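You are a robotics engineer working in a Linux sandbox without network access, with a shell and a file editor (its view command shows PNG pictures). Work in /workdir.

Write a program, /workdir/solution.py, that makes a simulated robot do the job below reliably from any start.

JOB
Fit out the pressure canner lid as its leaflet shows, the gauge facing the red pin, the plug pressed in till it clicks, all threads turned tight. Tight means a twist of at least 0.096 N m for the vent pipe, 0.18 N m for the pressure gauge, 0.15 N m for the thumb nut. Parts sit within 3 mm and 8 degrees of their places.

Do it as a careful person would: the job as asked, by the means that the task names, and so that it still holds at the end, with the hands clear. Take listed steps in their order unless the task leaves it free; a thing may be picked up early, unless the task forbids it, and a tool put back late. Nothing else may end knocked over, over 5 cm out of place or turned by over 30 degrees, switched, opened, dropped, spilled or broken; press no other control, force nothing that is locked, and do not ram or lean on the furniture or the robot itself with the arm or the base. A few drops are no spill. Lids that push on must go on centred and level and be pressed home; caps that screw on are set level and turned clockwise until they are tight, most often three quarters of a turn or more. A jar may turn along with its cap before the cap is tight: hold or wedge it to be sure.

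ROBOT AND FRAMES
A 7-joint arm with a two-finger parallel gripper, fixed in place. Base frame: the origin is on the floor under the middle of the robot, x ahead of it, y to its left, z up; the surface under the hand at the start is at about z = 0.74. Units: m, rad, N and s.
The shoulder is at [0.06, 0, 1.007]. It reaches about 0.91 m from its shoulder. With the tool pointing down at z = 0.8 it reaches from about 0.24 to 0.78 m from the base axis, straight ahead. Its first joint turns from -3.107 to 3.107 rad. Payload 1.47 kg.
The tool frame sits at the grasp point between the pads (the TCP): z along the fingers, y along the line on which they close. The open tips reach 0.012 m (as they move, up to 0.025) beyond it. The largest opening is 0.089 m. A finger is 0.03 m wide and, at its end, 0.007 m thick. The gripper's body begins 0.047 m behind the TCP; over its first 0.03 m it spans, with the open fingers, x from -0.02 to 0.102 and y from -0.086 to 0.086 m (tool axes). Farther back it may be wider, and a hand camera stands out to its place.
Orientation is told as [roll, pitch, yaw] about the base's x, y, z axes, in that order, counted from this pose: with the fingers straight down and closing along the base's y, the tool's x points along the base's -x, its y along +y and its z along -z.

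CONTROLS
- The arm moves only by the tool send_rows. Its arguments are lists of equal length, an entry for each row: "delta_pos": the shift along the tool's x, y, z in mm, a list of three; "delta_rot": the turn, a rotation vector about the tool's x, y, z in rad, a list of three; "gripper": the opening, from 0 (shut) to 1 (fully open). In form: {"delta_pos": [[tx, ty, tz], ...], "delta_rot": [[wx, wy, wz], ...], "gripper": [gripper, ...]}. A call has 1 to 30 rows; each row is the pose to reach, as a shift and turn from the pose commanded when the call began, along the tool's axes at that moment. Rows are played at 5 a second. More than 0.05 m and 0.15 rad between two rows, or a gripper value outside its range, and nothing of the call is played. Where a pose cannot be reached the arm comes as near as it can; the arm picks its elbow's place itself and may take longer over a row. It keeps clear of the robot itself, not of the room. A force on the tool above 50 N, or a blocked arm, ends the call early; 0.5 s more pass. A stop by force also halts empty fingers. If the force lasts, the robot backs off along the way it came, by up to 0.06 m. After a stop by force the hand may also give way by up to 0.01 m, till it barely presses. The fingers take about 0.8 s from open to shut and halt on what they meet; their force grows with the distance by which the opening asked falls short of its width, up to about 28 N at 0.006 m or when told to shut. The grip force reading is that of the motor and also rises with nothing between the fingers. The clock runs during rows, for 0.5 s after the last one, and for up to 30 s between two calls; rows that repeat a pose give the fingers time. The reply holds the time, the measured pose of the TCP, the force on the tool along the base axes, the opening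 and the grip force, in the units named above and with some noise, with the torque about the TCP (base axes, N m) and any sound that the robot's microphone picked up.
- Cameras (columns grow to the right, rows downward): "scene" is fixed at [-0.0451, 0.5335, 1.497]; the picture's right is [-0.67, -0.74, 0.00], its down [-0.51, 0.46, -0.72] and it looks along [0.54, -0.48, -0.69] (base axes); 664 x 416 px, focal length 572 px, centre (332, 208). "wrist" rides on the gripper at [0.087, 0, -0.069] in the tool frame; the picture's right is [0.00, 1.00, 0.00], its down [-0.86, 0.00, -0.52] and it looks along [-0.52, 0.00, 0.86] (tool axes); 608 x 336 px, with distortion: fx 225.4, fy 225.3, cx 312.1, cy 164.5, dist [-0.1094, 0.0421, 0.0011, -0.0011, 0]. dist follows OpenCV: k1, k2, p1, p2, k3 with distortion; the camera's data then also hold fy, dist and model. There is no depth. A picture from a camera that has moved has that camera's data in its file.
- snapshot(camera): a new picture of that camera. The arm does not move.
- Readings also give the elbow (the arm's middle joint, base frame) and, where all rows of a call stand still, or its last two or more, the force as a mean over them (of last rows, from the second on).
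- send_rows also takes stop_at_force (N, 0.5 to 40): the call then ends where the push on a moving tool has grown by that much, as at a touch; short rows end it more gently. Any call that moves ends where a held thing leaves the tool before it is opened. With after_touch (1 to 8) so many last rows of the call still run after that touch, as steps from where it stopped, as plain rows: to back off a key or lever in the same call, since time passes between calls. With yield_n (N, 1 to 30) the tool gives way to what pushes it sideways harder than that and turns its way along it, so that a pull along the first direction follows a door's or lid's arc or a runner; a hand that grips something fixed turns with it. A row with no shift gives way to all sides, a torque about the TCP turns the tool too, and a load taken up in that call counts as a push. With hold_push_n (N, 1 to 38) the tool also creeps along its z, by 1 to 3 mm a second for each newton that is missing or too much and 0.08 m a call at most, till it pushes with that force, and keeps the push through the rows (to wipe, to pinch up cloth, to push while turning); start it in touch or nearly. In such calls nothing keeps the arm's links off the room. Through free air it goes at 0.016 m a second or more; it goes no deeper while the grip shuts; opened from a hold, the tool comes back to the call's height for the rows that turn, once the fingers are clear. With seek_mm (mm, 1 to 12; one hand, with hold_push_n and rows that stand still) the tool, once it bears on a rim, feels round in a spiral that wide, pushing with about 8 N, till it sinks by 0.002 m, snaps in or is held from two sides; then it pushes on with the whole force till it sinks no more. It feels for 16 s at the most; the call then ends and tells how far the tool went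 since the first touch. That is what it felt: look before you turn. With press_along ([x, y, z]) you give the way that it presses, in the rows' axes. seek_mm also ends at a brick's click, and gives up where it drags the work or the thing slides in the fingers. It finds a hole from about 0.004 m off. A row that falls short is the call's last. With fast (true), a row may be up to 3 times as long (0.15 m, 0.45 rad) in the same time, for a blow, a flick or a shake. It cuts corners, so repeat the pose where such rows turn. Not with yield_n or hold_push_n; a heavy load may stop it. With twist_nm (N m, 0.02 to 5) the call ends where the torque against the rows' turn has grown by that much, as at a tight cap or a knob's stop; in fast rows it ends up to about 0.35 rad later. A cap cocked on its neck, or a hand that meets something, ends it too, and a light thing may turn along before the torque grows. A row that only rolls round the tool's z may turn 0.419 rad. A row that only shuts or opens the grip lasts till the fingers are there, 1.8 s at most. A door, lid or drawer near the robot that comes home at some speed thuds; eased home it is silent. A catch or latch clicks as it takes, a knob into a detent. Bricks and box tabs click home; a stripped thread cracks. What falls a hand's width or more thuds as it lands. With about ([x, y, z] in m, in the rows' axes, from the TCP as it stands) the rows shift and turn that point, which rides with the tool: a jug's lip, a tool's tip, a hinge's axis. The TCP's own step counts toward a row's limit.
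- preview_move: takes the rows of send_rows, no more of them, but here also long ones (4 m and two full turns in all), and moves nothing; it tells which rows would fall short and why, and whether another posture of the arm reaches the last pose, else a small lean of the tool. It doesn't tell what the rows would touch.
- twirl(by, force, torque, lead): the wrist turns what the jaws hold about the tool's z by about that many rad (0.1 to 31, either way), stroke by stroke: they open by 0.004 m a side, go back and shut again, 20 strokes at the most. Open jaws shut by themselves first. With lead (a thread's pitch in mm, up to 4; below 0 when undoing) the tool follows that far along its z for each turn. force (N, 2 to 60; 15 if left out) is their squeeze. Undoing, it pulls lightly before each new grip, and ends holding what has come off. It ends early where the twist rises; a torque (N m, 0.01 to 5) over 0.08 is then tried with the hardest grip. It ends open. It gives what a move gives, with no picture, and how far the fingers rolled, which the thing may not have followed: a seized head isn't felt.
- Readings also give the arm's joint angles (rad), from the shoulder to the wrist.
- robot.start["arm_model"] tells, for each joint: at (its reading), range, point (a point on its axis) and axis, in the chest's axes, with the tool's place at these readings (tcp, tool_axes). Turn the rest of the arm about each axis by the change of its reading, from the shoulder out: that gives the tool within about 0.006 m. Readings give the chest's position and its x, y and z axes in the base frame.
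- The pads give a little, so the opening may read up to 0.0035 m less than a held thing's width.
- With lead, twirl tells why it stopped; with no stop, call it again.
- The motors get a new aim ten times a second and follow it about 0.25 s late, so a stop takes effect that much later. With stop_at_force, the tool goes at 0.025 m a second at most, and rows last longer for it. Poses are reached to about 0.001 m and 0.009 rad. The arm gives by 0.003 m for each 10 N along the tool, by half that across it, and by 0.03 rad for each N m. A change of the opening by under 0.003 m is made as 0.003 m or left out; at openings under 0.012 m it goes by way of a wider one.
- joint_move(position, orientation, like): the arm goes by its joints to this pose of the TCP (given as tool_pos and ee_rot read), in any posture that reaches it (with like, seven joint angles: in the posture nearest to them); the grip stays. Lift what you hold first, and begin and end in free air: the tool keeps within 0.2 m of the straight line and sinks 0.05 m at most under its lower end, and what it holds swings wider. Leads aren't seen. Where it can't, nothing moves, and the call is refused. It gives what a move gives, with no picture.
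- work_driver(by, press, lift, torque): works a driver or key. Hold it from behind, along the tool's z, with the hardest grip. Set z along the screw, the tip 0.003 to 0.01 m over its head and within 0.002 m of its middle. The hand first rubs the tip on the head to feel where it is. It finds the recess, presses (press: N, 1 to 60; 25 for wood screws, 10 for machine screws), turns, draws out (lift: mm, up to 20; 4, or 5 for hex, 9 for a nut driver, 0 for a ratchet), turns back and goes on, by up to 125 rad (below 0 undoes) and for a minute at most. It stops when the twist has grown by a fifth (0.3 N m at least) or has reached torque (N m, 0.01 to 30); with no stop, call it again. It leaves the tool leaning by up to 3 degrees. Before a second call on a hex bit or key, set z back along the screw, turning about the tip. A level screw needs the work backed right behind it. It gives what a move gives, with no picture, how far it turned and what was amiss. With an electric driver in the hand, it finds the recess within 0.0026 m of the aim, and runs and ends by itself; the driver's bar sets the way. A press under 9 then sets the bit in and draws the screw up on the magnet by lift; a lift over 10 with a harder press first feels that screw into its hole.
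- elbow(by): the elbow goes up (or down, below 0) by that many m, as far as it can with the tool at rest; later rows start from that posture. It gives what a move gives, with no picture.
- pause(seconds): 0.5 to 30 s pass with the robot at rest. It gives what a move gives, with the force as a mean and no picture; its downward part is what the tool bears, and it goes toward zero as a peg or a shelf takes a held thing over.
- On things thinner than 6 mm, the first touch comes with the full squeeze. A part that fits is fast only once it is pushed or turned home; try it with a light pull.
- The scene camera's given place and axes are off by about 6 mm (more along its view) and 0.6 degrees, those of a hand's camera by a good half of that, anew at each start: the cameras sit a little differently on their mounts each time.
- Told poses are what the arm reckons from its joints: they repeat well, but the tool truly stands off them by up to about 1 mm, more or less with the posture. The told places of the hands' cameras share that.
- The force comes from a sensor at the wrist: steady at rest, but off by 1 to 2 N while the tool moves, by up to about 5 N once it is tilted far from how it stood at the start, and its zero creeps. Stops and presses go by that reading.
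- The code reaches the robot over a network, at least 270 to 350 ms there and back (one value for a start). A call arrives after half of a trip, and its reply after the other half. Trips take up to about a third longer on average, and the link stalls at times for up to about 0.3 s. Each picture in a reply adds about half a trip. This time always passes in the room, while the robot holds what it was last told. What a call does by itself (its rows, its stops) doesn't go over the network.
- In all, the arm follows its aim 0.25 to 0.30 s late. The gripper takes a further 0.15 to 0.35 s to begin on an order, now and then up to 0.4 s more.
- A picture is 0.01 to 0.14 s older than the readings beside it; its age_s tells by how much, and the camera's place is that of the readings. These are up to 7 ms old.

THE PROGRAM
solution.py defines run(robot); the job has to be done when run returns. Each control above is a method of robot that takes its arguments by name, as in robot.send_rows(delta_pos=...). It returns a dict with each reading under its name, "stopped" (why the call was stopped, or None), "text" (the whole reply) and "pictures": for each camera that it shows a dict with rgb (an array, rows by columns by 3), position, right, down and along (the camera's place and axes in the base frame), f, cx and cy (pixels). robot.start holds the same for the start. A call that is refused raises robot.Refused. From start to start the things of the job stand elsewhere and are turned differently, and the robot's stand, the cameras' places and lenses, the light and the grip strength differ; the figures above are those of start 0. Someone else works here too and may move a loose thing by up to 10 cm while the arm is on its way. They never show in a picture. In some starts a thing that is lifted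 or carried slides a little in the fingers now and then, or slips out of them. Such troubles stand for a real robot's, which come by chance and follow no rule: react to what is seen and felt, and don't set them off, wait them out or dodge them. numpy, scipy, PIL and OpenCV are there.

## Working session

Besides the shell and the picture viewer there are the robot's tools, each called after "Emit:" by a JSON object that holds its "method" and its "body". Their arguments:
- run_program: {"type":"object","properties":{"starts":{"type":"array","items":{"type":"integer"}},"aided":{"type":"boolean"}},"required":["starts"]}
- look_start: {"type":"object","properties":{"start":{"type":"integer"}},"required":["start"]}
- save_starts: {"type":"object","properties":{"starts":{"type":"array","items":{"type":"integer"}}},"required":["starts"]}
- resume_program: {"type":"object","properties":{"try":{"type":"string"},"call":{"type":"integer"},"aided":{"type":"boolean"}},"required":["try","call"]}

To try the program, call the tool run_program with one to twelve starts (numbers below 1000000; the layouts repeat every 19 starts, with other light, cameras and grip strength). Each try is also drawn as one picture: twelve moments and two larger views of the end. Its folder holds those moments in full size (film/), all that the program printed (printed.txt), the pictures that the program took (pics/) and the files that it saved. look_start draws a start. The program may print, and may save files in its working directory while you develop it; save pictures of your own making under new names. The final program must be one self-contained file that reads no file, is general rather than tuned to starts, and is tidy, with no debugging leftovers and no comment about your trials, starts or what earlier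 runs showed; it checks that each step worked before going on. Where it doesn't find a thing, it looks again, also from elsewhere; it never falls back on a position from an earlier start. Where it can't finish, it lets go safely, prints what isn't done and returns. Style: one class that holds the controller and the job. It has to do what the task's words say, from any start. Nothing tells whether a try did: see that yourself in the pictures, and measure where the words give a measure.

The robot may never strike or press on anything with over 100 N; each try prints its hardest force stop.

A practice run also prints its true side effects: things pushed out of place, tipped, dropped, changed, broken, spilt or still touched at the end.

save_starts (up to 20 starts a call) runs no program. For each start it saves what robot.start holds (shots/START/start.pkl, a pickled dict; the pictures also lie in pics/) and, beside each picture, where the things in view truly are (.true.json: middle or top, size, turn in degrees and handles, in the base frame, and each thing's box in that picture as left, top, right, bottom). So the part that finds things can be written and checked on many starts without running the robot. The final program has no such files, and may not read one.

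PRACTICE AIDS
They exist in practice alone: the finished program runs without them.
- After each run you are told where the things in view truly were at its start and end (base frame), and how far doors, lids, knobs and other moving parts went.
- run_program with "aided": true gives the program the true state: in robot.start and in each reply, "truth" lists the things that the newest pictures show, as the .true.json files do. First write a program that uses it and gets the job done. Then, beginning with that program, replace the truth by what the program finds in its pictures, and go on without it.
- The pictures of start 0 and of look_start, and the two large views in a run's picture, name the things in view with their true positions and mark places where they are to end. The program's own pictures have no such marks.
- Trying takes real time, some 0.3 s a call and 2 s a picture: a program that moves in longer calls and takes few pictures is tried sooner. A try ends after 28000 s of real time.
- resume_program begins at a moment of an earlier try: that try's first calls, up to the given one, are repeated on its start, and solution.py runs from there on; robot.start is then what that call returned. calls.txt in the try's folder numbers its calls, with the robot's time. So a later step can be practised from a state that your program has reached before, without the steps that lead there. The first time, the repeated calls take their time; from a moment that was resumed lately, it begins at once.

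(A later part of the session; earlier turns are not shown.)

```bash
cd /workdir && cat src/a_geometry.py src/b_arm.py
```

```text
"""Fits out a pressure canner lid: handle, thumb nut, plug, lock pin, vent pipe, weights, washer, gauge.

Poses are 4 x 4 matrices in the base frame. A part's own frame has its origin in the middle of its
underside and z along its axis, as it stands on the finished lid.
"""
import functools
import itertools
from types import SimpleNamespace

import cv2
import numpy as np
from scipy.ndimage import distance_transform_edt, maximum_filter, minimum_filter
from scipy.spatial import cKDTree
from scipy.spatial.transform import Rotation

MM = 0.001
UP = np.array([0.0, 0.0, 1.0])
TABLE_TOP = 0.74


# ---------------------------------------------------------------- poses

def shift(x=0.0, y=0.0, z=0.0):
    pose = np.eye(4)
    pose[:3, 3] = x, y, z
    return pose


def turn(x=0.0, y=0.0, z=0.0):
    """The pose that turns by a rotation vector."""
    pose = np.eye(4)
    pose[:3, :3] = cv2.Rodrigues(np.array([x, y, z], float))[0]
    return pose


def inverse(pose):
    back = np.eye(4)
    back[:3, :3] = pose[:3, :3].T
    back[:3, 3] = -pose[:3, 3] @ pose[:3, :3]
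    return back


def apply(pose, points):
    return np.asarray(points) @ pose[:3, :3].T + pose[:3, 3]


def rotation_vector(pose):
    return Rotation.from_matrix(pose[:3, :3]).as_rotvec()


def unit(vectors):
    return vectors / (np.linalg.norm(vectors, axis=-1, keepdims=True) + 1e-12)


def wrap(angle, period=2 * np.pi):
    return (angle + period / 2) % period - period / 2


def bearing(vector):
    return np.arctan2(vector[1], vector[0])


def tool_pose(point, azimuth, tilt=0.0):
    """The hand pointing down with its camera toward the azimuth; a positive tilt raises the camera."""
    return shift(*point) @ turn(z=azimuth) @ turn(y=-tilt) @ turn(x=np.pi)


# ---------------------------------------------------------------- shapes, as convex solids (sizes in mm)

TABLE, WOOD, BRASS, RED, BLACK, GREY, GLOSS, ANY, STEEL = range(9)


def solid(lower, upper, colour, place):
    """The solid between two outlines, as its corners and the planes of its faces."""
    lower, upper = (apply(place, np.array(rim, float) * MM) for rim in (lower, upper))
    axis = place[:3, 2]
    walls = unit(np.cross(np.roll(lower, -1, 0) - lower, upper - lower))
    offsets = np.r_[(walls * lower).sum(1), -axis @ lower[0], axis @ upper[0]]
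    return SimpleNamespace(lower=lower, upper=upper, normals=np.vstack([walls, -axis, axis]), offsets=offsets, colour=colour)


def drum(radius, bottom, top, colour, upper=None, corners=28, at=(0, 0), place=np.eye(4)):
    angles = np.arange(corners) * 2 * np.pi / corners
    rims = [np.c_[at[0] + r * np.cos(angles), at[1] + r * np.sin(angles), np.full(corners, z)]
            for r, z in ((radius, bottom), (upper or radius, top))]
    return solid(*rims, colour, place)


def block(length, width, bottom, top, colour, at=(0, 0), place=np.eye(4)):
    rim = np.array([[1, 1], [-1, 1], [-1, -1], [1, -1]]) * [length / 2, width / 2] + at
    return solid(np.c_[rim, [bottom] * 4], np.c_[rim, [top] * 4], colour, place)


def mouth(radius, height, colour=BLACK, at=(0, 0)):
    """The opening of a bore, drawn on the face that it lies in."""
    return drum(radius, height - 0.03, height + 0.03, colour, at=at)


PLUG_AT, VENT_AT, LOCK_AT, GAUGE_AT = (-38, 65.8), (-38, -65.8), (-70, 0), (66, 0)
DIAL = shift(z=43 * MM) @ turn(y=np.pi / 2)
SHAPES = {
    "lid": [drum(129.3, 0, 9.5, GREY, corners=60), drum(121.3, 9.5, 25.7, GREY, upper=112.8, corners=48),
            drum(112.8, 25.7, 34, GREY, upper=98, corners=48),
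            *[block(16, 26, 0, 7.7, GREY, at=(131, 0), place=turn(z=k * np.pi / 3)) for k in range(6)],
            *[drum(12, 34, 45.5, GREY, corners=16, at=at) for at in (PLUG_AT, VENT_AT, LOCK_AT, GAUGE_AT)],
            mouth(4.85, 45.5, at=PLUG_AT), mouth(5.1, 45.5, at=VENT_AT), mouth(4, 45.5, at=LOCK_AT),
            drum(4.7, 45.5, 55, BRASS, at=GAUGE_AT), drum(3, 34, 72, GREY, corners=12),
            *[block(3, 28, 34, 38, GREY, at=(side * 13.5, 0)) for side in (-1, 1)]],
    "leaflet": [block(2, 420, 0, 312, GREY, place=turn(y=0.39)), block(140, 420, 0, 1.5, GREY, at=(70, 0))],
    "board": [block(230, 56, 0, 18, WOOD), drum(4.6, 18, 27, WOOD, corners=12, at=(80, 0))],
    "rest": [block(44, 44, 0, 5, WOOD), block(42, 10, 5, 15, WOOD)],
    "handle": [block(21.5, 26, 0, 18.5, GLOSS), block(21.5, 75, 18.5, 32, GLOSS)],
    "nut": [drum(12, 0, 9.7, BRASS), drum(12, 9.7, 13.2, BRASS, upper=9.3)],
    "plug": [drum(3.8, 0, 9.5, BLACK), drum(10, 9.5, 17.5, BLACK), drum(10, 17.5, 19, BLACK, upper=8.5)],
    "pin": [drum(3.3, 0, 11.5, STEEL), drum(7.5, 11.5, 21, RED), drum(7.5, 21, 22, RED, upper=6.5)],
    "vent pipe": [drum(3.6, 0, 6.5, BRASS), drum(11, 6.5, 16.7, BRASS, corners=6), drum(3.4, 16.7, 41.7, BRASS)],
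    "regulator": [drum(17, 0, 6.2, STEEL), drum(8.7, 6.2, 26.4, STEEL), drum(8.8, 26.4, 38.2, BLACK), drum(8.8, 38.2, 40, BLACK, upper=7.5)],
    "ring": [drum(19, 0, 9, STEEL), mouth(9.8, 9, ANY), mouth(9.8, 0, ANY)],
    "washer": [drum(12.2, 1.3, 3, GREY), mouth(5.4, 3, ANY)],
    "gauge": [drum(11.4, 0, 11, BRASS, corners=6), drum(5.8, 11, 18, BRASS),
              drum(26, -8.8, 10, STEEL, corners=40, place=DIAL), drum(24.5, -10, -8.8, STEEL, upper=26, corners=40, place=DIAL)],
}


def kind_of(name):
    return "ring" if name.endswith("ring") else name


def cast(solids, eye, targets, up=UP):
    """For the rays from the eye through the targets: how far they get (1 at the target), and the colour met.

    Polished steel looks grey where it mirrors the ceiling, and can have any colour elsewhere.
    """
    rays = targets - eye
    depth, colour = np.full(len(rays), np.inf), np.full(len(rays), ANY)
    for body in solids:
        slope = body.normals @ rays.T + 1e-15
        reach = (body.offsets - body.normals @ eye)[:, None] / slope
        entries = np.where(slope < 0, reach, -np.inf)
        entry = entries.max(0)
        hit = (entry < np.where(slope < 0, np.inf, reach).min(0)) & (entry > 0) & (entry < depth)
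        depth[hit], colour[hit] = entry[hit], body.colour
        if body.colour == STEEL:
            incoming, normals = unit(rays[hit]), body.normals[entries[:, hit].argmax(0)]
            mirrored = incoming - 2 * (incoming * normals).sum(1, keepdims=True) * normals
            colour[hit] = np.where(mirrored @ up > 0.1, GREY, ANY)
    return depth, colour


def strew(starts, ends, spacing):
    """Points along line segments, with each one's direction."""
    counts = np.maximum(1, np.round(np.linalg.norm(ends - starts, axis=1) / spacing)).astype(int)
    which = np.repeat(np.arange(len(counts)), counts)
    share = (np.arange(len(which)) - (np.cumsum(counts) - counts)[which] + 0.5) / counts[which]
    return starts[which] + share[:, None] * (ends - starts)[which], unit(ends - starts)[which]


def outline(solids, pose, eye, spacing):
    """The edges seen from the eye: points, directions across them, and the colours behind and ahead."""
    eye, starts, ends = apply(inverse(pose), eye), [], []
    for body in solids:
        facing = body.normals[:-2] @ eye > body.offsets[:-2]
        seams = facing != np.roll(facing, 1)
        starts += [body.lower, body.upper, body.lower[seams]]
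        ends += [np.roll(body.lower, -1, 0), np.roll(body.upper, -1, 0), body.upper[seams]]
    points, along = strew(np.vstack(starts), np.vstack(ends), spacing)
    seen = cast(solids, eye, points)[0] > 1 - 0.2 * MM / np.linalg.norm(points - eye, axis=1)
    points, across = points[seen], unit(np.cross(along[seen], points[seen] - eye))
    beside = np.vstack([points - 0.1 * MM * across, points + 0.1 * MM * across])
    behind, ahead = cast(solids, eye, beside, pose[2, :3])[1].reshape(2, -1)
    return apply(pose, points), across @ pose[:3, :3].T, behind, ahead


def skin(solids, spacing):
    """Points spread over the surfaces of the solids."""
    rings = []
    for body in solids:
        levels = np.linspace(0, 1, int(np.linalg.norm(body.upper[0] - body.lower[0]) / spacing) + 2)
        rings += [body.lower + level * (body.upper - body.lower) for level in levels]
        for rim in (body.lower, body.upper):
            middle = rim.mean(0)
            rings += [middle + share * (rim - middle)
                      for share in np.linspace(0, 1, int(np.linalg.norm(rim[0] - middle) / spacing) + 2)]
    points = strew(np.vstack(rings), np.vstack([np.roll(ring, -1, 0) for ring in rings]), spacing / 2)[0]
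    return points[np.unique(np.round(points / spacing), axis=0, return_index=True)[1]]


SKINS = {kind: skin(solids, {"lid": 5, "board": 4, "leaflet": 10}.get(kind, 2) * MM) for kind, solids in SHAPES.items()}
MIDDLES = {kind: (points.min(0) + points.max(0)) / 2 for kind, points in SKINS.items()}
RADII = {kind: np.linalg.norm(points - MIDDLES[kind], axis=1).max() for kind, points in SKINS.items()}


# ---------------------------------------------------------------- the arm and the hand

FULL_OPENING = 0.0888
CAMERA_AT, CAMERA_AIM = np.array([0.087, 0, -0.069]), np.array([-0.52, 0, 0.854])


def read_arm(start):
    model, chest = start["arm_model"], shift(*start["chest position"])
    chest[:3, :3] = np.transpose(start["chest axes"])
    tool = shift(*model["tcp"])
    tool[:3, :3] = np.transpose(model["tool_axes"])
    return SimpleNamespace(joints=np.array(model["at"]), limits=np.array(model["range"]), tool=chest @ tool,
                           points=apply(chest, model["point"]), axes=unit(np.array(model["axis"])) @ chest[:3, :3].T)


def chain(arm, joints):
    """The tool's pose at these joint angles, and each joint's place and axis."""
    pose, points, axes = np.eye(4), [], []
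    for point, axis, angle in zip(arm.points, arm.axes, joints - arm.joints):
        points.append(apply(pose, point))
        axes.append(pose[:3, :3] @ axis)
        link = turn(*axis * angle)
        link[:3, 3] = point - link[:3, :3] @ point
        pose = pose @ link
    return pose @ arm.tool, np.array(points), np.array(axes)


def solve(arm, goal, seed):
    """Joint angles near the seed that reach the goal well within the arm's range, or None."""
    joints = np.array(seed, float)
    for _ in range(40):
        pose, points, axes = chain(arm, joints)
        error = np.r_[goal[:3, 3] - pose[:3, 3], 0.3 * cv2.Rodrigues(goal[:3, :3] @ pose[:3, :3].T)[0].ravel()]
        if np.linalg.norm(error) < 0.3 * MM and abs(joints[2]) < 0.02:
            joints = wrap(joints)
            free = np.minimum(joints - arm.limits[:, 0], arm.limits[:, 1] - joints).min() > 0.25
            bent = np.linalg.norm(points[5] - points[1]) < 0.635 and joints[5] > 0.25
            return joints if free and bent else None
        slopes = np.vstack([np.cross(axes, pose[:3, 3] - points).T, 0.3 * axes.T, np.eye(7)[2]])
        step = np.linalg.solve(slopes.T @ slopes + 2e-4 * np.eye(7), slopes.T @ np.r_[error, -joints[2]])
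        joints += step * 0.5 / max(0.5, np.abs(step).max())
        joints[3] = max(joints[3], 0.55)
    return None


def postures(arm, goal):
    """The elbow-up postures that reach the goal, one for each way of bending the wrist."""
    azimuth = bearing(goal[:3, 3] - 0.2 * goal[:3, 2] - arm.points[0])
    roll = wrap(azimuth - bearing(goal[:3, 0]))
    side = np.sign(np.cross([np.cos(azimuth), np.sin(azimuth), 0], goal[:3, 2])[2])
    twists = (0, 1.6 * side) if goal[2, 2] > -0.75 else (0,)
    found = [solve(arm, goal, [azimuth, 0.3, 0, 1.8, twist, 1.3, roll]) for twist in twists]
    return [joints for joints in found if joints is not None]


def tip_depth(width):
    """How far the fingertips reach beyond the TCP at this opening."""
    return np.sqrt(0.055 ** 2 - (width / 2 - 0.0089) ** 2) - 0.0301


def hand_boxes(width, opening):
    """Lower and upper corners of boxes round the hand, whose fingers move between the width and the opening."""
    tip, inner, outer = tip_depth(width) / MM, width / 2 / MM, opening / 2 / MM
    fingers = [[(-15, inner, tip - 14), (15, outer + 8, tip)],
               [(-16, inner, tip - 40), (16, outer + 13, tip - 14)],
               [(-22, inner, tip - 110), (22, max(outer + 44, 66), tip - 40)]]
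    fingers += [[(low[0], -high[1], low[2]), (high[0], -low[1], high[2])] for low, high in fingers]
    body = [[(-29, -54, -80), (29, 54, -43)], [(-58, -54, -150), (42, 54, -78)], [(-45, -45, -290), (45, 45, -150)],
            [(25, -25, -115), (85, 25, -78)], [(69, -25, -103), (107, 25, -65)]]
    return np.array(fingers + body) * MM


def box_corners(boxes):
    picks = np.indices((2, 2, 2)).reshape(3, -1).T
    return boxes[:, picks, np.arange(3)].reshape(-1, 3)


def box_gap(boxes, points):
    """The distance from the boxes to the nearest of the points, up to 30 mm."""
    points = points[np.all((points > boxes.min((0, 1)) - 0.03) & (points < boxes.max((0, 1)) + 0.03), axis=1)][:, None]
    outside = np.maximum(np.maximum(boxes[:, 0] - points, points - boxes[:, 1]), 0)
    return np.sqrt((outside ** 2).sum(2).min(initial=0.03 ** 2))


def clearance(tool, boxes, points):
    """How near the boxes, which ride with the tool, come to the table or to the points."""
    return min(apply(tool, box_corners(boxes))[:, 2].min() - TABLE_TOP, box_gap(boxes, apply(inverse(tool), points)))


def aloft(pose, height):
    """The pose raised to at least this height, and drawn toward the robot the more it is raised."""
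    rise = max(height - pose[2, 3], 0)
    return shift(*rise * UP - 0.5 * max(rise - 0.05, 0) * unit(pose[:3, 3] * [1, 1, 0])) @ pose


def finger_solids(tool, width):
    """What the hand hides from its own camera."""
    return [block(*(high - low)[:2], low[2], high[2], BLACK, at=(low + high)[:2] / 2, place=tool)
            for low, high in hand_boxes(width, width)[:6] / MM]
```

```bash
cd /workdir && cat src/c3_grasps.py src/d_motion.py
```

```text
# ---------------------------------------------------------------- ways to hold the parts, and where they go

ACROSS = turn(z=np.pi / 2)
# The width between the fingers, the stretch of the frame's z that they may touch, and the frame, whose y they close along.
HOLDS = {
    "handle": [(21.5, 10, 32, ACROSS), (75, 18.5, 32, np.eye(4))],
    "nut": [(24, 0, 9.7, np.eye(4))],
    "plug": [(20, 9.5, 17.5, np.eye(4)), (8, 0, 9.5, np.eye(4))],
    "pin": [(15, 11.5, 21, np.eye(4)), (6.6, 0, 11.5, np.eye(4))],
    "vent pipe": [(22, 6.5, 16.7, np.eye(4)), (6.8, 18, 41, np.eye(4))],
    "regulator": [(17.6, 16, 38, np.eye(4))],
    "ring": [(38, 0, 9, np.eye(4))],
    "washer": [(24.4, 0, 3, np.eye(4))],
    "gauge": [(52, -8.8, 10, DIAL), (20, 38, 62, ACROSS)],
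}
# The tilts, from best to worst, at which a part may be set down on the table to be taken anew.
PARKING = {"handle": (0, 90, -90), "nut": (0, 90, -90), "plug": (0, 90, -90), "pin": (0, 90, -90), "vent pipe": (90, -90),
           "regulator": (0, 104, -104), "ring": (0,), "washer": (0,), "gauge": (90, -90)}


def seat(at, entry, release, home, lead=0, torque=0):
    """Heights of a part's underside above the table: where it meets its seat, is let go, and ends."""
    return SimpleNamespace(at=np.array([*at, 0]) * MM, entry=entry * MM, release=release * MM, home=home * MM, lead=lead, torque=torque)


SEATS = {
    "handle": seat((0, 0), 72, 34, 34),
    "nut": seat((0, 0), 72, 72, 66, lead=1.25, torque=0.25),
    "plug": seat(PLUG_AT, 46, 44, 37),
    "pin": seat(LOCK_AT, 46, 35, 35),
    "vent pipe": seat(VENT_AT, 46, 44, 40, lead=1.0, torque=0.16),
    "regulator": seat(VENT_AT, 82, 58, 58),
    "first ring": seat(VENT_AT, 98, 65, 64),
    "second ring": seat(VENT_AT, 98, 74, 73),
    "washer": seat(GAUGE_AT, 55, 49, 46),
    "gauge": seat(GAUGE_AT, 55, 53, 49, lead=1.25, torque=0.3),
}


@functools.cache
def grasps_of(kind):
    """Tool poses in the part's frame at which the pads cover enough of it, each with a cost."""
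    found = []
    for width, low, high, frame in HOLDS[kind]:
        line, tip = np.arange(low + 0.25, high, 0.5)[:, None] * MM * UP, tip_depth(width * MM)
        for pitch in range(-180, 180, 10):
            centred = tool_pose(line.mean(0), 0, np.radians(pitch))
            touched = apply(inverse(centred), line) / MM
            for aside, depth in itertools.product(range(-12, 13, 4), (0, 1, 2, 3, 4.5, 6, 8, 11)):
                cover = 0.5 * np.sum((np.abs(touched[:, 0] + aside) < 14) & (touched[:, 2] < depth - 0.7))
                if cover >= min(4, 0.5 * (high - low)):
                    found.append(SimpleNamespace(
                        tool=frame @ centred @ shift(-aside * MM, 0, depth * MM - tip), way=(width, pitch), width=width * MM,
                        opening=max(width + 7, 14) * MM, centre=apply(frame, line.mean(0)),
                        cost=3 * (1 - min(cover / min(high - low, 12), 1)) + abs(aside) / 20 + 0.1 * max(5 - depth, 0)))
    return found


def lean_costs(tools, grasp_corners):
    """What the tilt of these tool poses and their nearness to the table cost; infinite where they won't do."""
    tilt = np.arccos(np.clip(-tools[:, 2, 2], -1, 1))
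    gap = np.einsum("nk,nck->nc", tools[:, 2, :3], grasp_corners).min(1) + tools[:, 2, 3] - TABLE_TOP
    cost = 0.8 * tilt + 5 * np.abs(tools[:, 2, 1]) + 4 * np.maximum(tilt - 1.2, 0) + 0.3 * np.maximum(3 - gap / MM, 0)
    return np.where((gap > 0.9 * MM) & (tilt < 1.45) & (np.abs(tools[:, 2, 1]) < 0.4) & (tools[:, 2, 0] > -0.72), cost, np.inf)


def ranked_grasps(kind, pose, target):
    """The grasps that suit a part both at its pose and at the target, cheapest first, with the tool's pose for picking."""
    grasps = grasps_of(kind)
    corners = {grasp.width: box_corners(hand_boxes(grasp.width, grasp.opening)) for grasp in {g.width: g for g in grasps}.values()}
    tools, corners = np.array([grasp.tool for grasp in grasps]), np.array([corners[grasp.width] for grasp in grasps])
    costs = np.array([grasp.cost for grasp in grasps]) + lean_costs(target @ tools, corners)
    spins = np.radians(range(0, 360, 180 if kind in ("handle", "gauge") else 15))
    if len(spins) > 2:
        spins = spins + bearing(pose[2, :2])
    options = []
    for spin in spins:
        picks = pose @ turn(z=spin) @ tools
        total = costs + lean_costs(picks, corners)
        options += [(total[index], index, spin, picks[index]) for index in np.flatnonzero(np.isfinite(total))]
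    return sorted(options, key=lambda option: option[0])


def swept(points):
    """The points as a hand sees them that comes straight down."""
    return np.vstack([points - rise * UP for rise in (0, 0.014, 0.028)])


# Relative to the lid, whose x points at the leaflet: the room that is searched, and the spots that are looked at for that.
WORK_PLACE = (-0.26, -0.32, 0), (0.3, 0.4, 0.09)
SCAN_SPOTS = [(0.16, 0.27), (0.02, 0.25), (-0.13, 0.24), (-0.18, 0.07), (-0.18, -0.09), (-0.13, -0.23), (0.02, -0.21), (0.15, -0.24)]
LEAFLET_BEHIND = 0.165
WALL = skin([block(10, 1200, 0, 600, GREY, at=(148, 0)), block(80, 1200, 280, 340, GREY, at=(105, 0))], 0.02)
FINDING_ORDER = ["board", "rest", "gauge", "handle", "regulator", "vent pipe", "nut", "first ring", "second ring", "washer", "pin", "plug"]
TAPS = np.array([[0, 0, 0]] + [[radius * np.cos(angle), radius * np.sin(angle), 0]
                               for radius in (1, 2) for angle in np.arange(6) * np.pi / 3 + radius]) * MM


class Setback(Exception):
    """A step didn't work; it may be tried again."""


class CannerFitter:
    """Moves the robot, keeps track of where things are, and does the job step by step."""

    def __init__(self, robot):
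        self.robot = robot
        self.reading = robot.start
        self.arm = read_arm(robot.start)
        self.opening = FULL_OPENING
        self.tint = None
        self.mount = np.eye(4)
        self.poses = {}
        self.table = None
        self.clutter = np.zeros((0, 3))
        self.held = None
        self.done = []

    # ------------------------------------------------------------ moving

    @property
    def tool(self):
        pose = shift(*self.reading["tool_pos"])
        pose[:3, :3] = Rotation.from_euler("xyz", self.reading["ee_rot"]).as_matrix() * [-1, 1, -1]
        return pose

    @property
    def joints(self):
        return np.array(self.reading["joint angles"])

    def note(self, reading):
        """Keeps a reading, and notices if the fingers have lost what they held."""
        self.reading = reading
        if self.held and (reading["grip_width"] < self.held.width - 2.5 * MM or "left the tool" in (reading["stopped"] or "")):
            name, self.held = self.held.name, None
            self.poses[name] = shift(*self.tool[:2, 3], TABLE_TOP)
            raise Setback(f"the {name} slipped out of the fingers")

    def glide(self, goal, step=0.02, turn_step=0.1, rest=0, **guards):
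        """Moves the tool along a straight line; tells whether it went all the way."""
        move = inverse(self.tool) @ goal
        offset, spin = move[:3, 3], rotation_vector(move)
        rows = int(np.clip(np.ceil(max(np.linalg.norm(offset) / step, np.linalg.norm(spin) / turn_step)), 1, 30 - rest))
        shares = np.minimum(np.arange(1, rows + rest + 1) / rows, 1)[:, None]
        self.note(self.robot.send_rows(delta_pos=(shares * offset / MM).tolist(), delta_rot=(shares * spin).tolist(),
                                       gripper=[self.opening / FULL_OPENING] * len(shares), **guards))
        return not self.reading["stopped"] and np.linalg.norm(self.tool[:3, 3] - goal[:3, 3]) < 3 * MM

    def rise(self, height):
        self.glide(shift(z=height) @ self.tool, step=0.008)

    def grip(self, opening):
        if abs(opening - self.opening) > MM:
            self.opening = min(opening, FULL_OPENING)
            self.glide(self.tool, rest=2)
        return self.reading["grip_width"]

    def things(self, *except_for):
        return {name: pose for name, pose in self.poses.items() if name not in except_for}

    def obstacles(self, *except_for):
        points = [apply(pose, SKINS[kind_of(name)]) for name, pose in self.things(*except_for).items()]
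        return np.vstack([self.clutter, apply(self.poses["leaflet"], WALL), *points])

    def arm_is_clear(self, joints, points):
        places = chain(self.arm, joints)[1]
        balls = places[5] + np.linspace(0, 1, 6)[:, None] * (places[3] - places[5])
        points = points[points[:, 2] > balls[:, 2].min() - 0.075]
        return balls[:, 2].min() > TABLE_TOP + 0.075 and not (np.linalg.norm(points[:, None] - balls, axis=2) < 0.075).any()

    def path_is_clear(self, start, end, points, margin):
        width = self.reading["grip_width"]
        boxes = hand_boxes(width, width)
        if self.held:
            load = apply(self.held.pose, SKINS[kind_of(self.held.name)])
            boxes = np.vstack([boxes, [[load.min(0), load.max(0)]]])
        for joints in np.linspace(start, end, int(np.abs(end - start).max() / 0.05) + 3)[1:]:
            if clearance(chain(self.arm, joints)[0], boxes, points) < margin or not self.arm_is_clear(joints, points):
                return False
        return True

    def travel(self, goal, joints):
        """Goes to a pose by the lowest way that is clear; tells whether it got there."""
        points = self.obstacles()
        for rise in (0, 0.02, 0.04, 0.06, 0.09, 0.14, 0.2, 0.28):
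            height = min(self.tool[2, 3], goal[2, 3]) + rise
            high = [aloft(pose, height) for pose in (self.tool, goal)]
            stays = np.allclose(high[0], self.tool)
            turning = [self.joints if stays else solve(self.arm, high[0], self.joints), solve(self.arm, high[1], joints)]
            if turning[0] is None or turning[1] is None or not self.path_is_clear(*turning, points, 10 * MM):
                continue
            if not np.allclose(high[1], goal) and not self.path_is_clear(turning[1], joints, points, 0.1 * MM):
                continue
            if not stays and not self.glide(high[0]):
                return False
            try:
                self.note(self.robot.joint_move(
                    position=high[1][:3, 3].tolist(), like=turning[1].tolist(),
                    orientation=Rotation.from_matrix(high[1][:3, :3] * [-1, 1, -1]).as_euler("xyz").tolist()))
            except self.robot.Refused:
                continue
            return not self.reading["stopped"] and self.glide(goal, rest=1)
        return False

    # ------------------------------------------------------------ looking

    def picture(self):
        picture = self.robot.snapshot(camera="wrist")["pictures"]["wrist"]
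        if self.tint is None:
            self.tint = colour_cast(picture["rgb"])
        return read_view(picture, self.tint, self.mount, finger_solids(self.tool, self.reading["grip_width"]))

    def look(self, target, distance, slant, others=(), name=None):
        """Takes a picture of the target, so far off the vertical, from a side that the other views don't have."""
        points, boxes = self.obstacles(), hand_boxes(FULL_OPENING, FULL_OPENING)
        sight = apply(self.poses[name], SKINS[kind_of(name)][::25]) if name else target[None] + 0.02 * UP
        options = []
        for azimuth, tilt, farther in itertools.product(np.radians(range(0, 360, 30)), np.radians([-15, 0, 15, 31, 48, 65]), (0, 0.05)):
            pose = tool_pose(target, azimuth, tilt) @ shift(*-(CAMERA_AT + (distance + farther) * CAMERA_AIM))
            ray = unit(apply(pose, CAMERA_AT) - target)
            likeness = max((ray @ unit(view.camera[:3, 3] - target) for view in others), default=0)
            options.append((8 * max(likeness - 0.7, 0) + 1.5 * abs(np.arccos(ray[2]) - slant) + 0.3 * abs(tilt) + 15 * farther, pose))
        reachable = []
        for cost, pose in sorted(options, key=lambda option: option[0]):
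            if len(reachable) > 8:
                break
            if clearance(pose, boxes, points) > 12 * MM:
                cost += 2 * hidden(apply(pose, CAMERA_AT), sight, self.things(name)).mean()
                reachable += [(cost + 0.15 * np.abs(joints - self.joints).max(), pose, joints) for joints in postures(self.arm, pose)]
        for _, pose, joints in sorted(reachable, key=lambda option: option[0]):
            if self.travel(pose, joints):
                self.grip(FULL_OPENING)
                return [self.picture()]
        return []

    def look_around(self, target, distance, count=2, name=None):
        views = []
        for _ in range(count):
            views += self.look(target, distance, 0.55, views, name)
        return views
```

```bash
cd /workdir && cat src/e_job.py
```

```text
    def find_lid(self):
        """Finds the lid and the leaflet behind it, and learns from the lid how the hand's camera sits."""
        picture = self.robot.start["pictures"]["scene"]
        for attempt in range(4):
            middle, plainness = spot_lid(read_view(picture, colour_cast(picture["rgb"])))
            if plainness > 0.6:
                break
            self.glide(shift(z=0.03) @ turn(z=0.25 * (-1) ** attempt * (attempt + 1)) @ self.tool)
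            picture = self.robot.snapshot(camera="scene")["pictures"]["scene"]
        else:
            raise Setback("the lid isn't to be seen")
        lid = shift(*middle) @ turn(z=bearing(middle))
        self.poses = {"lid": lid, "leaflet": lid @ shift(x=0.2)}
        above = tool_pose(middle, bearing(middle), 0.547) @ shift(*-(CAMERA_AT + 0.33 * CAMERA_AIM))
        if not any(self.travel(above, joints) for joints in postures(self.arm, above)):
            raise Setback("there is no way to the lid")
        views = [self.picture()]
        lid = orient_lid(views[0], spot_lid(views[0])[0])
        self.poses = {"lid": lid, "leaflet": lid @ shift(x=LEAFLET_BEHIND - 0.02)}
        self.clutter = apply(self.poses["leaflet"], np.vstack([SKINS["leaflet"] + [0, side, 0] for side in (-0.06, 0.06)]))
        views += self.look_around(apply(lid, [0, 0, 0.04]), 0.19, 3)
        self.mount, self.poses["lid"] = calibrate(views, lid)
        if self.follow_lid(views) < 0.25:
            raise Setback("the lid doesn't look as it should")
        return views

    def follow_lid(self, views):
        self.poses["lid"], match = fit(views, "lid", self.poses["lid"], LEVEL, (8, 6, 4, 3, 2, 2), things=self.things("lid"))
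        return match

    def scan(self, slant):
        """Pictures from all over the work place."""
        return [view for spot in SCAN_SPOTS for view in self.look(apply(self.poses["lid"], [*spot, 0]), 0.26, slant)]

    def survey(self):
        """Finds the lid, the parts and what is in the way."""
        views = self.find_lid() + self.scan(0)
        self.mount, lid = calibrate(views, self.poses["lid"] @ shift(z=TABLE_TOP - self.poses["lid"][2, 3]))
        leaflets = [fit(views, "leaflet", lid @ shift(LEAFLET_BEHIND, side), FLAT, (12, 8, 4, 2)) for side in np.arange(-0.06, 0.07, 0.02)]
        self.poses = {"lid": lid, "leaflet": max(leaflets, key=lambda option: option[1])[0]}
        volume = fuse(views, lid, *WORK_PLACE, lid)
        self.table = table_outline(volume)
        for name in FINDING_ORDER:
            pose, match = locate(views, volume, kind_of(name), self.poses, self.table)
            if match > 0.17:
                self.poses[name] = pose
        wood = volume.points[:, :, 2:][volume.shares[:, :, 2:, WOOD] > 0.8]
        known = cKDTree(np.vstack([apply(pose, SKINS[kind_of(name)]) for name, pose in self.poses.items()]))
        self.clutter = wood[(inset(self.table, wood) > 0.01) & (known.query(wood)[0] > 0.015)][::2]

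    def search(self, name, views, middle, radius):
        """Looks for a part in the views, within a square; tells whether it is there."""
        others = self.things(name)
        volume = fuse(views, shift(*middle[:2], TABLE_TOP), [-radius, -radius, 0], [radius, radius, 0.1], self.poses["lid"])
        pose, match = locate(views, volume, kind_of(name), others, self.table)
        if match > 0.2:
            self.poses[name] = pose
        return match > 0.2

    def sight(self, name):
        """Finds a loose part from close by: where it was last seen, else around there, else anywhere."""
        kind = kind_of(name)
        for attempt in range(5):
            if name in self.poses:
                middle = apply(self.poses[name], MIDDLES[kind])
                views = self.look_around(middle, 0.15, name=name)
                if self.search(name, views, middle, 0.06) and np.linalg.norm(apply(self.poses[name], MIDDLES[kind]) - middle) < 0.03:
                    return views
                if self.search(name, self.look_around(middle, 0.24, 3), middle, 0.16):
                    continue
            self.poses.pop(name, None)
            views = self.scan(0.2 * attempt) + self.look_around(apply(self.poses["lid"], [0, 0, 0.04]), 0.22)
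            self.search(name, views, self.poses["lid"][:3, 3], 0.42)
        raise Setback(f"the {name} isn't to be found")

    # ------------------------------------------------------------ picking and placing

    def stance(self, tool, grasp, own, points):
        """What it costs that the hand comes near things at this grasp; infinite where it touches them."""
        back = inverse(tool)
        closing = hand_boxes(grasp.width + 0.6 * MM, grasp.opening)
        if box_gap(closing, apply(back, own)) == 0 or box_gap(hand_boxes(grasp.opening, grasp.opening), apply(back, swept(own))) < 2 * MM:
            return np.inf
        gap = np.inf
        for group in points:
            gap = min(gap, box_gap(closing, apply(back, group)))
            if gap < 0.9 * MM:
                return np.inf
        return 0.4 * max(5 - gap / MM, 0) + 0.02 * max(20 - gap / MM, 0)

    def plan(self, name, targets):
        """The best way to take a part and set it at one of the targets, which differ only in place and azimuth."""
        kind, pose, points = kind_of(name), self.poses[name], self.obstacles(name)
        grasps, reached, placings, best, patience = grasps_of(kind), {}, {}, None, 120

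        @functools.cache
        def around(*spot):
            distance = np.linalg.norm(points - spot, axis=1)
            return swept(points[distance < 0.07]), swept(points[(distance >= 0.07) & (distance < 0.36)][::2])

        def option(tool, grasp, part, key):
            if key not in reached:
                reached[key] = [joints for joints in postures(self.arm, tool) if self.arm_is_clear(joints, points)
                                and solve(self.arm, shift(z=0.05) @ tool, joints) is not None]
            cost = self.stance(tool, grasp, apply(part, SKINS[kind]), around(*part[:3, 3])) if reached[key] else np.inf
            return [SimpleNamespace(tool=tool, joints=joints, cost=cost) for joints in reached[key] if cost < np.inf]

        for cost, index, spin, tool in ranked_grasps(kind, pose, targets[0]):
            grasp = grasps[index]
            patience -= best is not None
            if best and (cost > best.cost or patience < 0):
                break
            picks = option(tool, grasp, pose, (grasp.way, spin)) if placings.get(index, True) else []
            if picks and index not in placings:
                found = (place for number, target in enumerate(targets)
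                         for place in option(target @ grasp.tool, grasp, target, (grasp.way, number, "place")))
                placings[index] = list(itertools.islice(found, 24))
            for pick, place in itertools.product(picks, placings.get(index, [])):
                total = cost + pick.cost + place.cost + 0.1 * np.abs(pick.joints - place.joints).max() + 0.03 * abs(pick.joints[6])
                if best is None or total < best.cost:
                    best = SimpleNamespace(cost=total, grasp=grasp, pick=pick, place=place)
        return best

    def parking_spots(self, name):
        """Clear places on the table, the best for this part first."""
        spots = apply(self.poses["lid"], np.mgrid[-0.24:0.17:0.015, -0.3:0.31:0.015, :1].reshape(3, -1).T)
        spots[:, 2] = TABLE_TOP
        room = np.minimum(cKDTree(self.obstacles(name)[:, :2]).query(spots[:, :2])[0], inset(self.table, spots) + 0.01)
        costs = (-30 * np.minimum(room, 0.06) + np.linalg.norm(spots - self.poses[name][:3, 3], axis=1)
                 + 5 * np.maximum(np.abs(np.linalg.norm(spots[:, :2], axis=1) - 0.48) - 0.12, 0))
        chosen = []
        for spot in spots[np.argsort(costs)][np.sort(costs) < -0.3]:
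            if len(chosen) < 5 and all(np.linalg.norm(spot - other) > 0.04 for other in chosen):
                chosen.append(spot)
        return chosen

    def seat_pose(self, name, height, yaw=0.0):
        return self.poses["lid"] @ shift(*SEATS[name].at + height * UP) @ turn(z=yaw)

    def go_above(self, stance, height):
        goal = shift(z=height) @ stance.tool
        joints = solve(self.arm, goal, stance.joints)
        if joints is None or not self.travel(goal, joints):
            raise Setback("the way is blocked")

    def lower(self, goal, force=4, step=0.0015):
        """Comes down on a pose, gently over the last part, until there or until it touches; returns how far it fell short."""
        guard = {"stop_at_force": force}
        if self.tool[2, 3] - goal[2, 3] < 0.012 or self.glide(shift(z=0.006) @ goal, step=2 * step, rest=1, **guard):
            self.glide(goal, step=step, rest=1, **guard)
        return self.tool[2, 3] - goal[2, 3]

    def pick(self, name, plan, views):
        """Takes a part, after a last look from above that it is still where it was."""
        kind, seen, grasp = kind_of(name), self.poses[name], plan.grasp
        self.grip(grasp.opening)
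        self.go_above(plan.pick, 0.035)
        view, others = self.picture(), self.things(name)
        pose, match = fit([view], kind, seen, FLAT, (3, 2, 2), things=others)
        if match < 0.15 or np.linalg.norm(apply(pose, MIDDLES[kind]) - apply(seen, MIDDLES[kind])) > 2.5 * MM:
            raise Setback(f"the {name} has moved")
        tool = shift(*apply(pose, grasp.centre) - apply(seen, grasp.centre)) @ plan.pick.tool
        if self.lower(tool) > 2 * MM:
            raise Setback(f"something is in the way of the {name}")
        in_hand = inverse(grasp.tool) @ (inverse(tool @ inverse(grasp.tool)) @ self.tool @ inverse(grasp.tool))
        in_hand = inverse(self.tool) @ tool @ inverse(grasp.tool)
        in_hand[1, 3] -= apply(in_hand, grasp.centre)[1]
        width = self.grip(0)
        if not grasp.width - 6.5 * MM < width < grasp.width + 2 * MM or width < 2 * MM:
            raise Setback(f"the fingers missed the {name}")
        self.held = SimpleNamespace(name=name, pose=in_hand, width=width, grasp=grasp, origin=plan.pick)
        del self.poses[name]
        self.rise(0.03)

    def let_go(self):
        held, self.held = self.held, None
        self.poses[held.name] = self.tool @ held.pose
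        self.grip(held.grasp.opening)
        self.rise(0.03)

    def set_down(self, stance):
        self.go_above(stance, 0.03)
        self.lower(shift(z=-MM) @ stance.tool, force=3, step=MM)
        self.let_go()

    def check_hold(self, view):
        """Measures how the part sits in the fingers."""
        kind, expected = kind_of(self.held.name), self.tool @ self.held.pose
        pose, match = fit([view], kind, expected, FREE, (3, 2, 2), (0.15 * MM, 0.005))
        self.held.pose = inverse(self.tool) @ pose
        return match

    def insert(self, name, stance):
        """Lines the held part up with its seat, lowers it in, and lets go."""
        seat = SEATS[name]
        self.go_above(stance, seat.entry + 0.014 - seat.release)
        view = self.picture()
        self.check_hold(view)
        self.poses[name] = self.tool @ self.held.pose
        self.follow_lid([view])
        part = inverse(self.poses["lid"]) @ self.poses.pop(name)
        yaw = np.pi * round(bearing(part[:3, 0]) / np.pi) if name == "handle" else bearing(part[:3, 0])
        above, seated = (self.seat_pose(name, height, yaw) @ inverse(self.held.pose) for height in (seat.entry + 3 * MM, seat.release))
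        self.glide(above, step=0.005, rest=1)
        for offset in TAPS:
            self.glide(shift(*offset) @ above, step=0.005, rest=1)
            short = self.lower(shift(*offset - MM * UP) @ seated, step=MM) - MM
            if seat.release + short < seat.entry - min(3 * MM, seat.entry - seat.release - 1.2 * MM):
                return self.let_go()
            self.rise(above[2, 3] - self.tool[2, 3])
        raise Setback(f"the {name} doesn't go into its place")

    def bring(self, name):
        """Takes a part to its seat, by way of the table where it has to be taken anew."""
        kind, yaws = kind_of(name), np.radians(range(0, 360, 15))
        for _ in range(5):
            views = self.sight(name)
            plan = self.plan(name, [self.seat_pose(name, SEATS[name].release, yaw) for yaw in (yaws[::12] if name == "handle" else yaws)])
            if plan:
                self.pick(name, plan, views)
                return self.insert(name, plan.place)
            spots = self.parking_spots(name)
            for tilt in PARKING[kind]:
                attitude = turn(y=np.radians(tilt))
                attitude[2, 3] = -apply(attitude, SKINS[kind])[:, 2].min() * (tilt != 0)
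                plan = plan or self.plan(name, [shift(*spot) @ turn(z=yaw) @ attitude for spot in spots for yaw in yaws[::2]])
            if not plan:
                raise Setback(f"there is no way to take the {name}")
            self.pick(name, plan, views)
            self.set_down(plan.place)
        raise Setback(f"the {name} doesn't come to lie well")

    # ------------------------------------------------------------ fastening

    def inspect(self, name):
        """How far above its final place a part stands on its seat, or None if it isn't on it."""
        kind, seat = kind_of(name), SEATS[name]
        views = self.look_around(apply(self.poses[name], MIDDLES[kind]), 0.15, name=name)
        self.follow_lid(views)
        yaw = bearing((inverse(self.poses["lid"]) @ self.poses[name])[:3, 0])
        fits = [fit(views, kind, self.seat_pose(name, height, yaw), LEVEL, things=self.things(name))
                for height in np.arange(seat.home, seat.entry + 3 * MM, 4 * MM)]
        pose, match = max(fits, key=lambda option: option[1])
        offset = apply(inverse(self.seat_pose(name, seat.home)), pose[:3, 3])
        if match < 0.15 or np.linalg.norm(offset[:2]) > 3 * MM:
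            return None
        self.poses[name] = pose
        return offset[2]

    def take_from_above(self, name, tip_height, width, opening, azimuths):
        """Sets the fingers over a seat with their tips this high on the part, and the wrist free to turn clockwise."""
        axis = self.seat_pose(name, 0)[:3, 3] * [1, 1, 0]
        point = axis + (self.poses[name][2, 3] + tip_height + tip_depth(width)) * UP
        stances = [SimpleNamespace(tool=tool, joints=joints) for tool in (tool_pose(point, azimuth) for azimuth in azimuths)
                   for joints in postures(self.arm, tool)]
        stance = min(stances, key=lambda stance: abs(stance.joints[6] + np.pi / 2))
        self.grip(opening)
        self.go_above(stance, SKINS[kind_of(name)][:, 2].max() - tip_height + 0.015)
        self.follow_lid([self.picture()])
        return shift(*self.seat_pose(name, 0)[:3, 3] * [1, 1, 0] - axis) @ stance.tool

    def screw_in(self, name):
        """Twirls the nut or the vent pipe until it is tight."""
        seat, (width, low, _, _) = SEATS[name], HOLDS[name][0]
        tool = self.take_from_above(name, (low + 2.5) * MM, width * MM, (width + 8) * MM, np.radians(range(0, 360, 15)))
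        lowest = tool[2, 3] - (self.poses[name][2, 3] - self.seat_pose(name, seat.home)[2, 3])
        if self.lower(tool) > 2 * MM:
            raise Setback(f"something is in the way of the {name}")
        for _ in range(8):
            self.note(self.robot.twirl(by=8, force=20, torque=seat.torque, lead=seat.lead))
            if "twist" in self.reading["text"]:
                self.rise(0.035)
                return
            self.glide(tool_pose([*tool[:2, 3], max(self.tool[2, 3], lowest)], bearing(self.tool[:3, 0])), rest=1)
        raise Setback(f"the {name} doesn't get tight")

    def press_plug(self):
        """Presses the plug home with the shut fingertips."""
        tool = self.take_from_above("plug", 0.021, 0, 0, np.radians(range(0, 360, 15)))
        self.lower(shift(z=-0.004) @ tool)
        for force in (15, 25, 32, 38):
            self.glide(self.tool, rest=9, hold_push_n=force)
            if self.reading.get("heard"):
                break
        self.rise(0.03)

    def turn_gauge(self):
        """Screws the gauge on by half turns, holding it by its faces, until it is tight."""
        seat, yaw = SEATS["gauge"], bearing(self.poses["gauge"][:3, 0])
        tool = self.take_from_above("gauge", 0.038, 0.02, 0.074, [yaw + np.pi / 2, yaw - np.pi / 2])
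        if self.lower(tool) > 2 * MM:
            raise Setback("something is in the way of the gauge")
        for _ in range(12):
            self.grip(0)
            stroke, start = min(np.pi, 2.8 - self.joints[6]), self.tool
            free = True
            for part in (0.5, 1):
                goal = tool_pose(start[:3, 3] - part * stroke / (2 * np.pi) * seat.lead * MM * UP, bearing(start[:3, 0]) - part * stroke)
                free = free and self.glide(goal, turn_step=0.06, twist_nm=seat.torque)
            self.grip(0.074)
            yaw -= wrap(bearing(start[:3, 0]) - bearing(self.tool[:3, 0]) - np.pi / 2) + np.pi / 2
            self.poses["gauge"] = shift(*self.poses["gauge"][:3, 3]) @ turn(z=yaw)
            if not free:
                self.rise(0.045)
                return
            for _ in range(2):
                self.glide(tool_pose([*tool[:2, 3], self.tool[2, 3]], bearing(self.tool[:3, 0]) + np.pi / 2), turn_step=0.3, rest=1)
        raise Setback("the gauge doesn't get tight")

    # ------------------------------------------------------------ the job

    def recover(self):
        """Gets the hand empty and into free air."""
        try:
            if self.held:
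                self.set_down(self.held.origin)
        except Setback:
            if self.held:
                return
        self.grip(max(self.reading["grip_width"] + 7 * MM, self.opening, 14 * MM))
        self.rise(0.03)

    def install(self, name):
        fasten = {"nut": lambda: self.screw_in(name), "vent pipe": lambda: self.screw_in(name),
                  "plug": self.press_plug, "gauge": self.turn_gauge}.get(name)
        placed = False
        for _ in range(8):
            try:
                if not placed:
                    self.bring(name)
                    placed = True
                height = self.inspect(name)
                if height is not None and fasten:
                    fasten()
                    height = self.inspect(name)
                if height is not None and height < 1.5 * MM:
                    return
                placed = height is not None and fasten is not None
            except Setback as setback:
                print(f"Trying again: {setback}.")
                self.recover()
        raise Setback(f"the {name} couldn't be fitted")

    def run(self):
        try:
            self.survey()
            for name in SEATS:
                self.install(name)
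                self.done.append(name)
        except Setback as setback:
            print(f"Stopped, as {setback}. Not done: {', '.join(name for name in SEATS if name not in self.done)}.")
        self.rise(0.05)


def run(robot):
    CannerFitter(robot).run()
```

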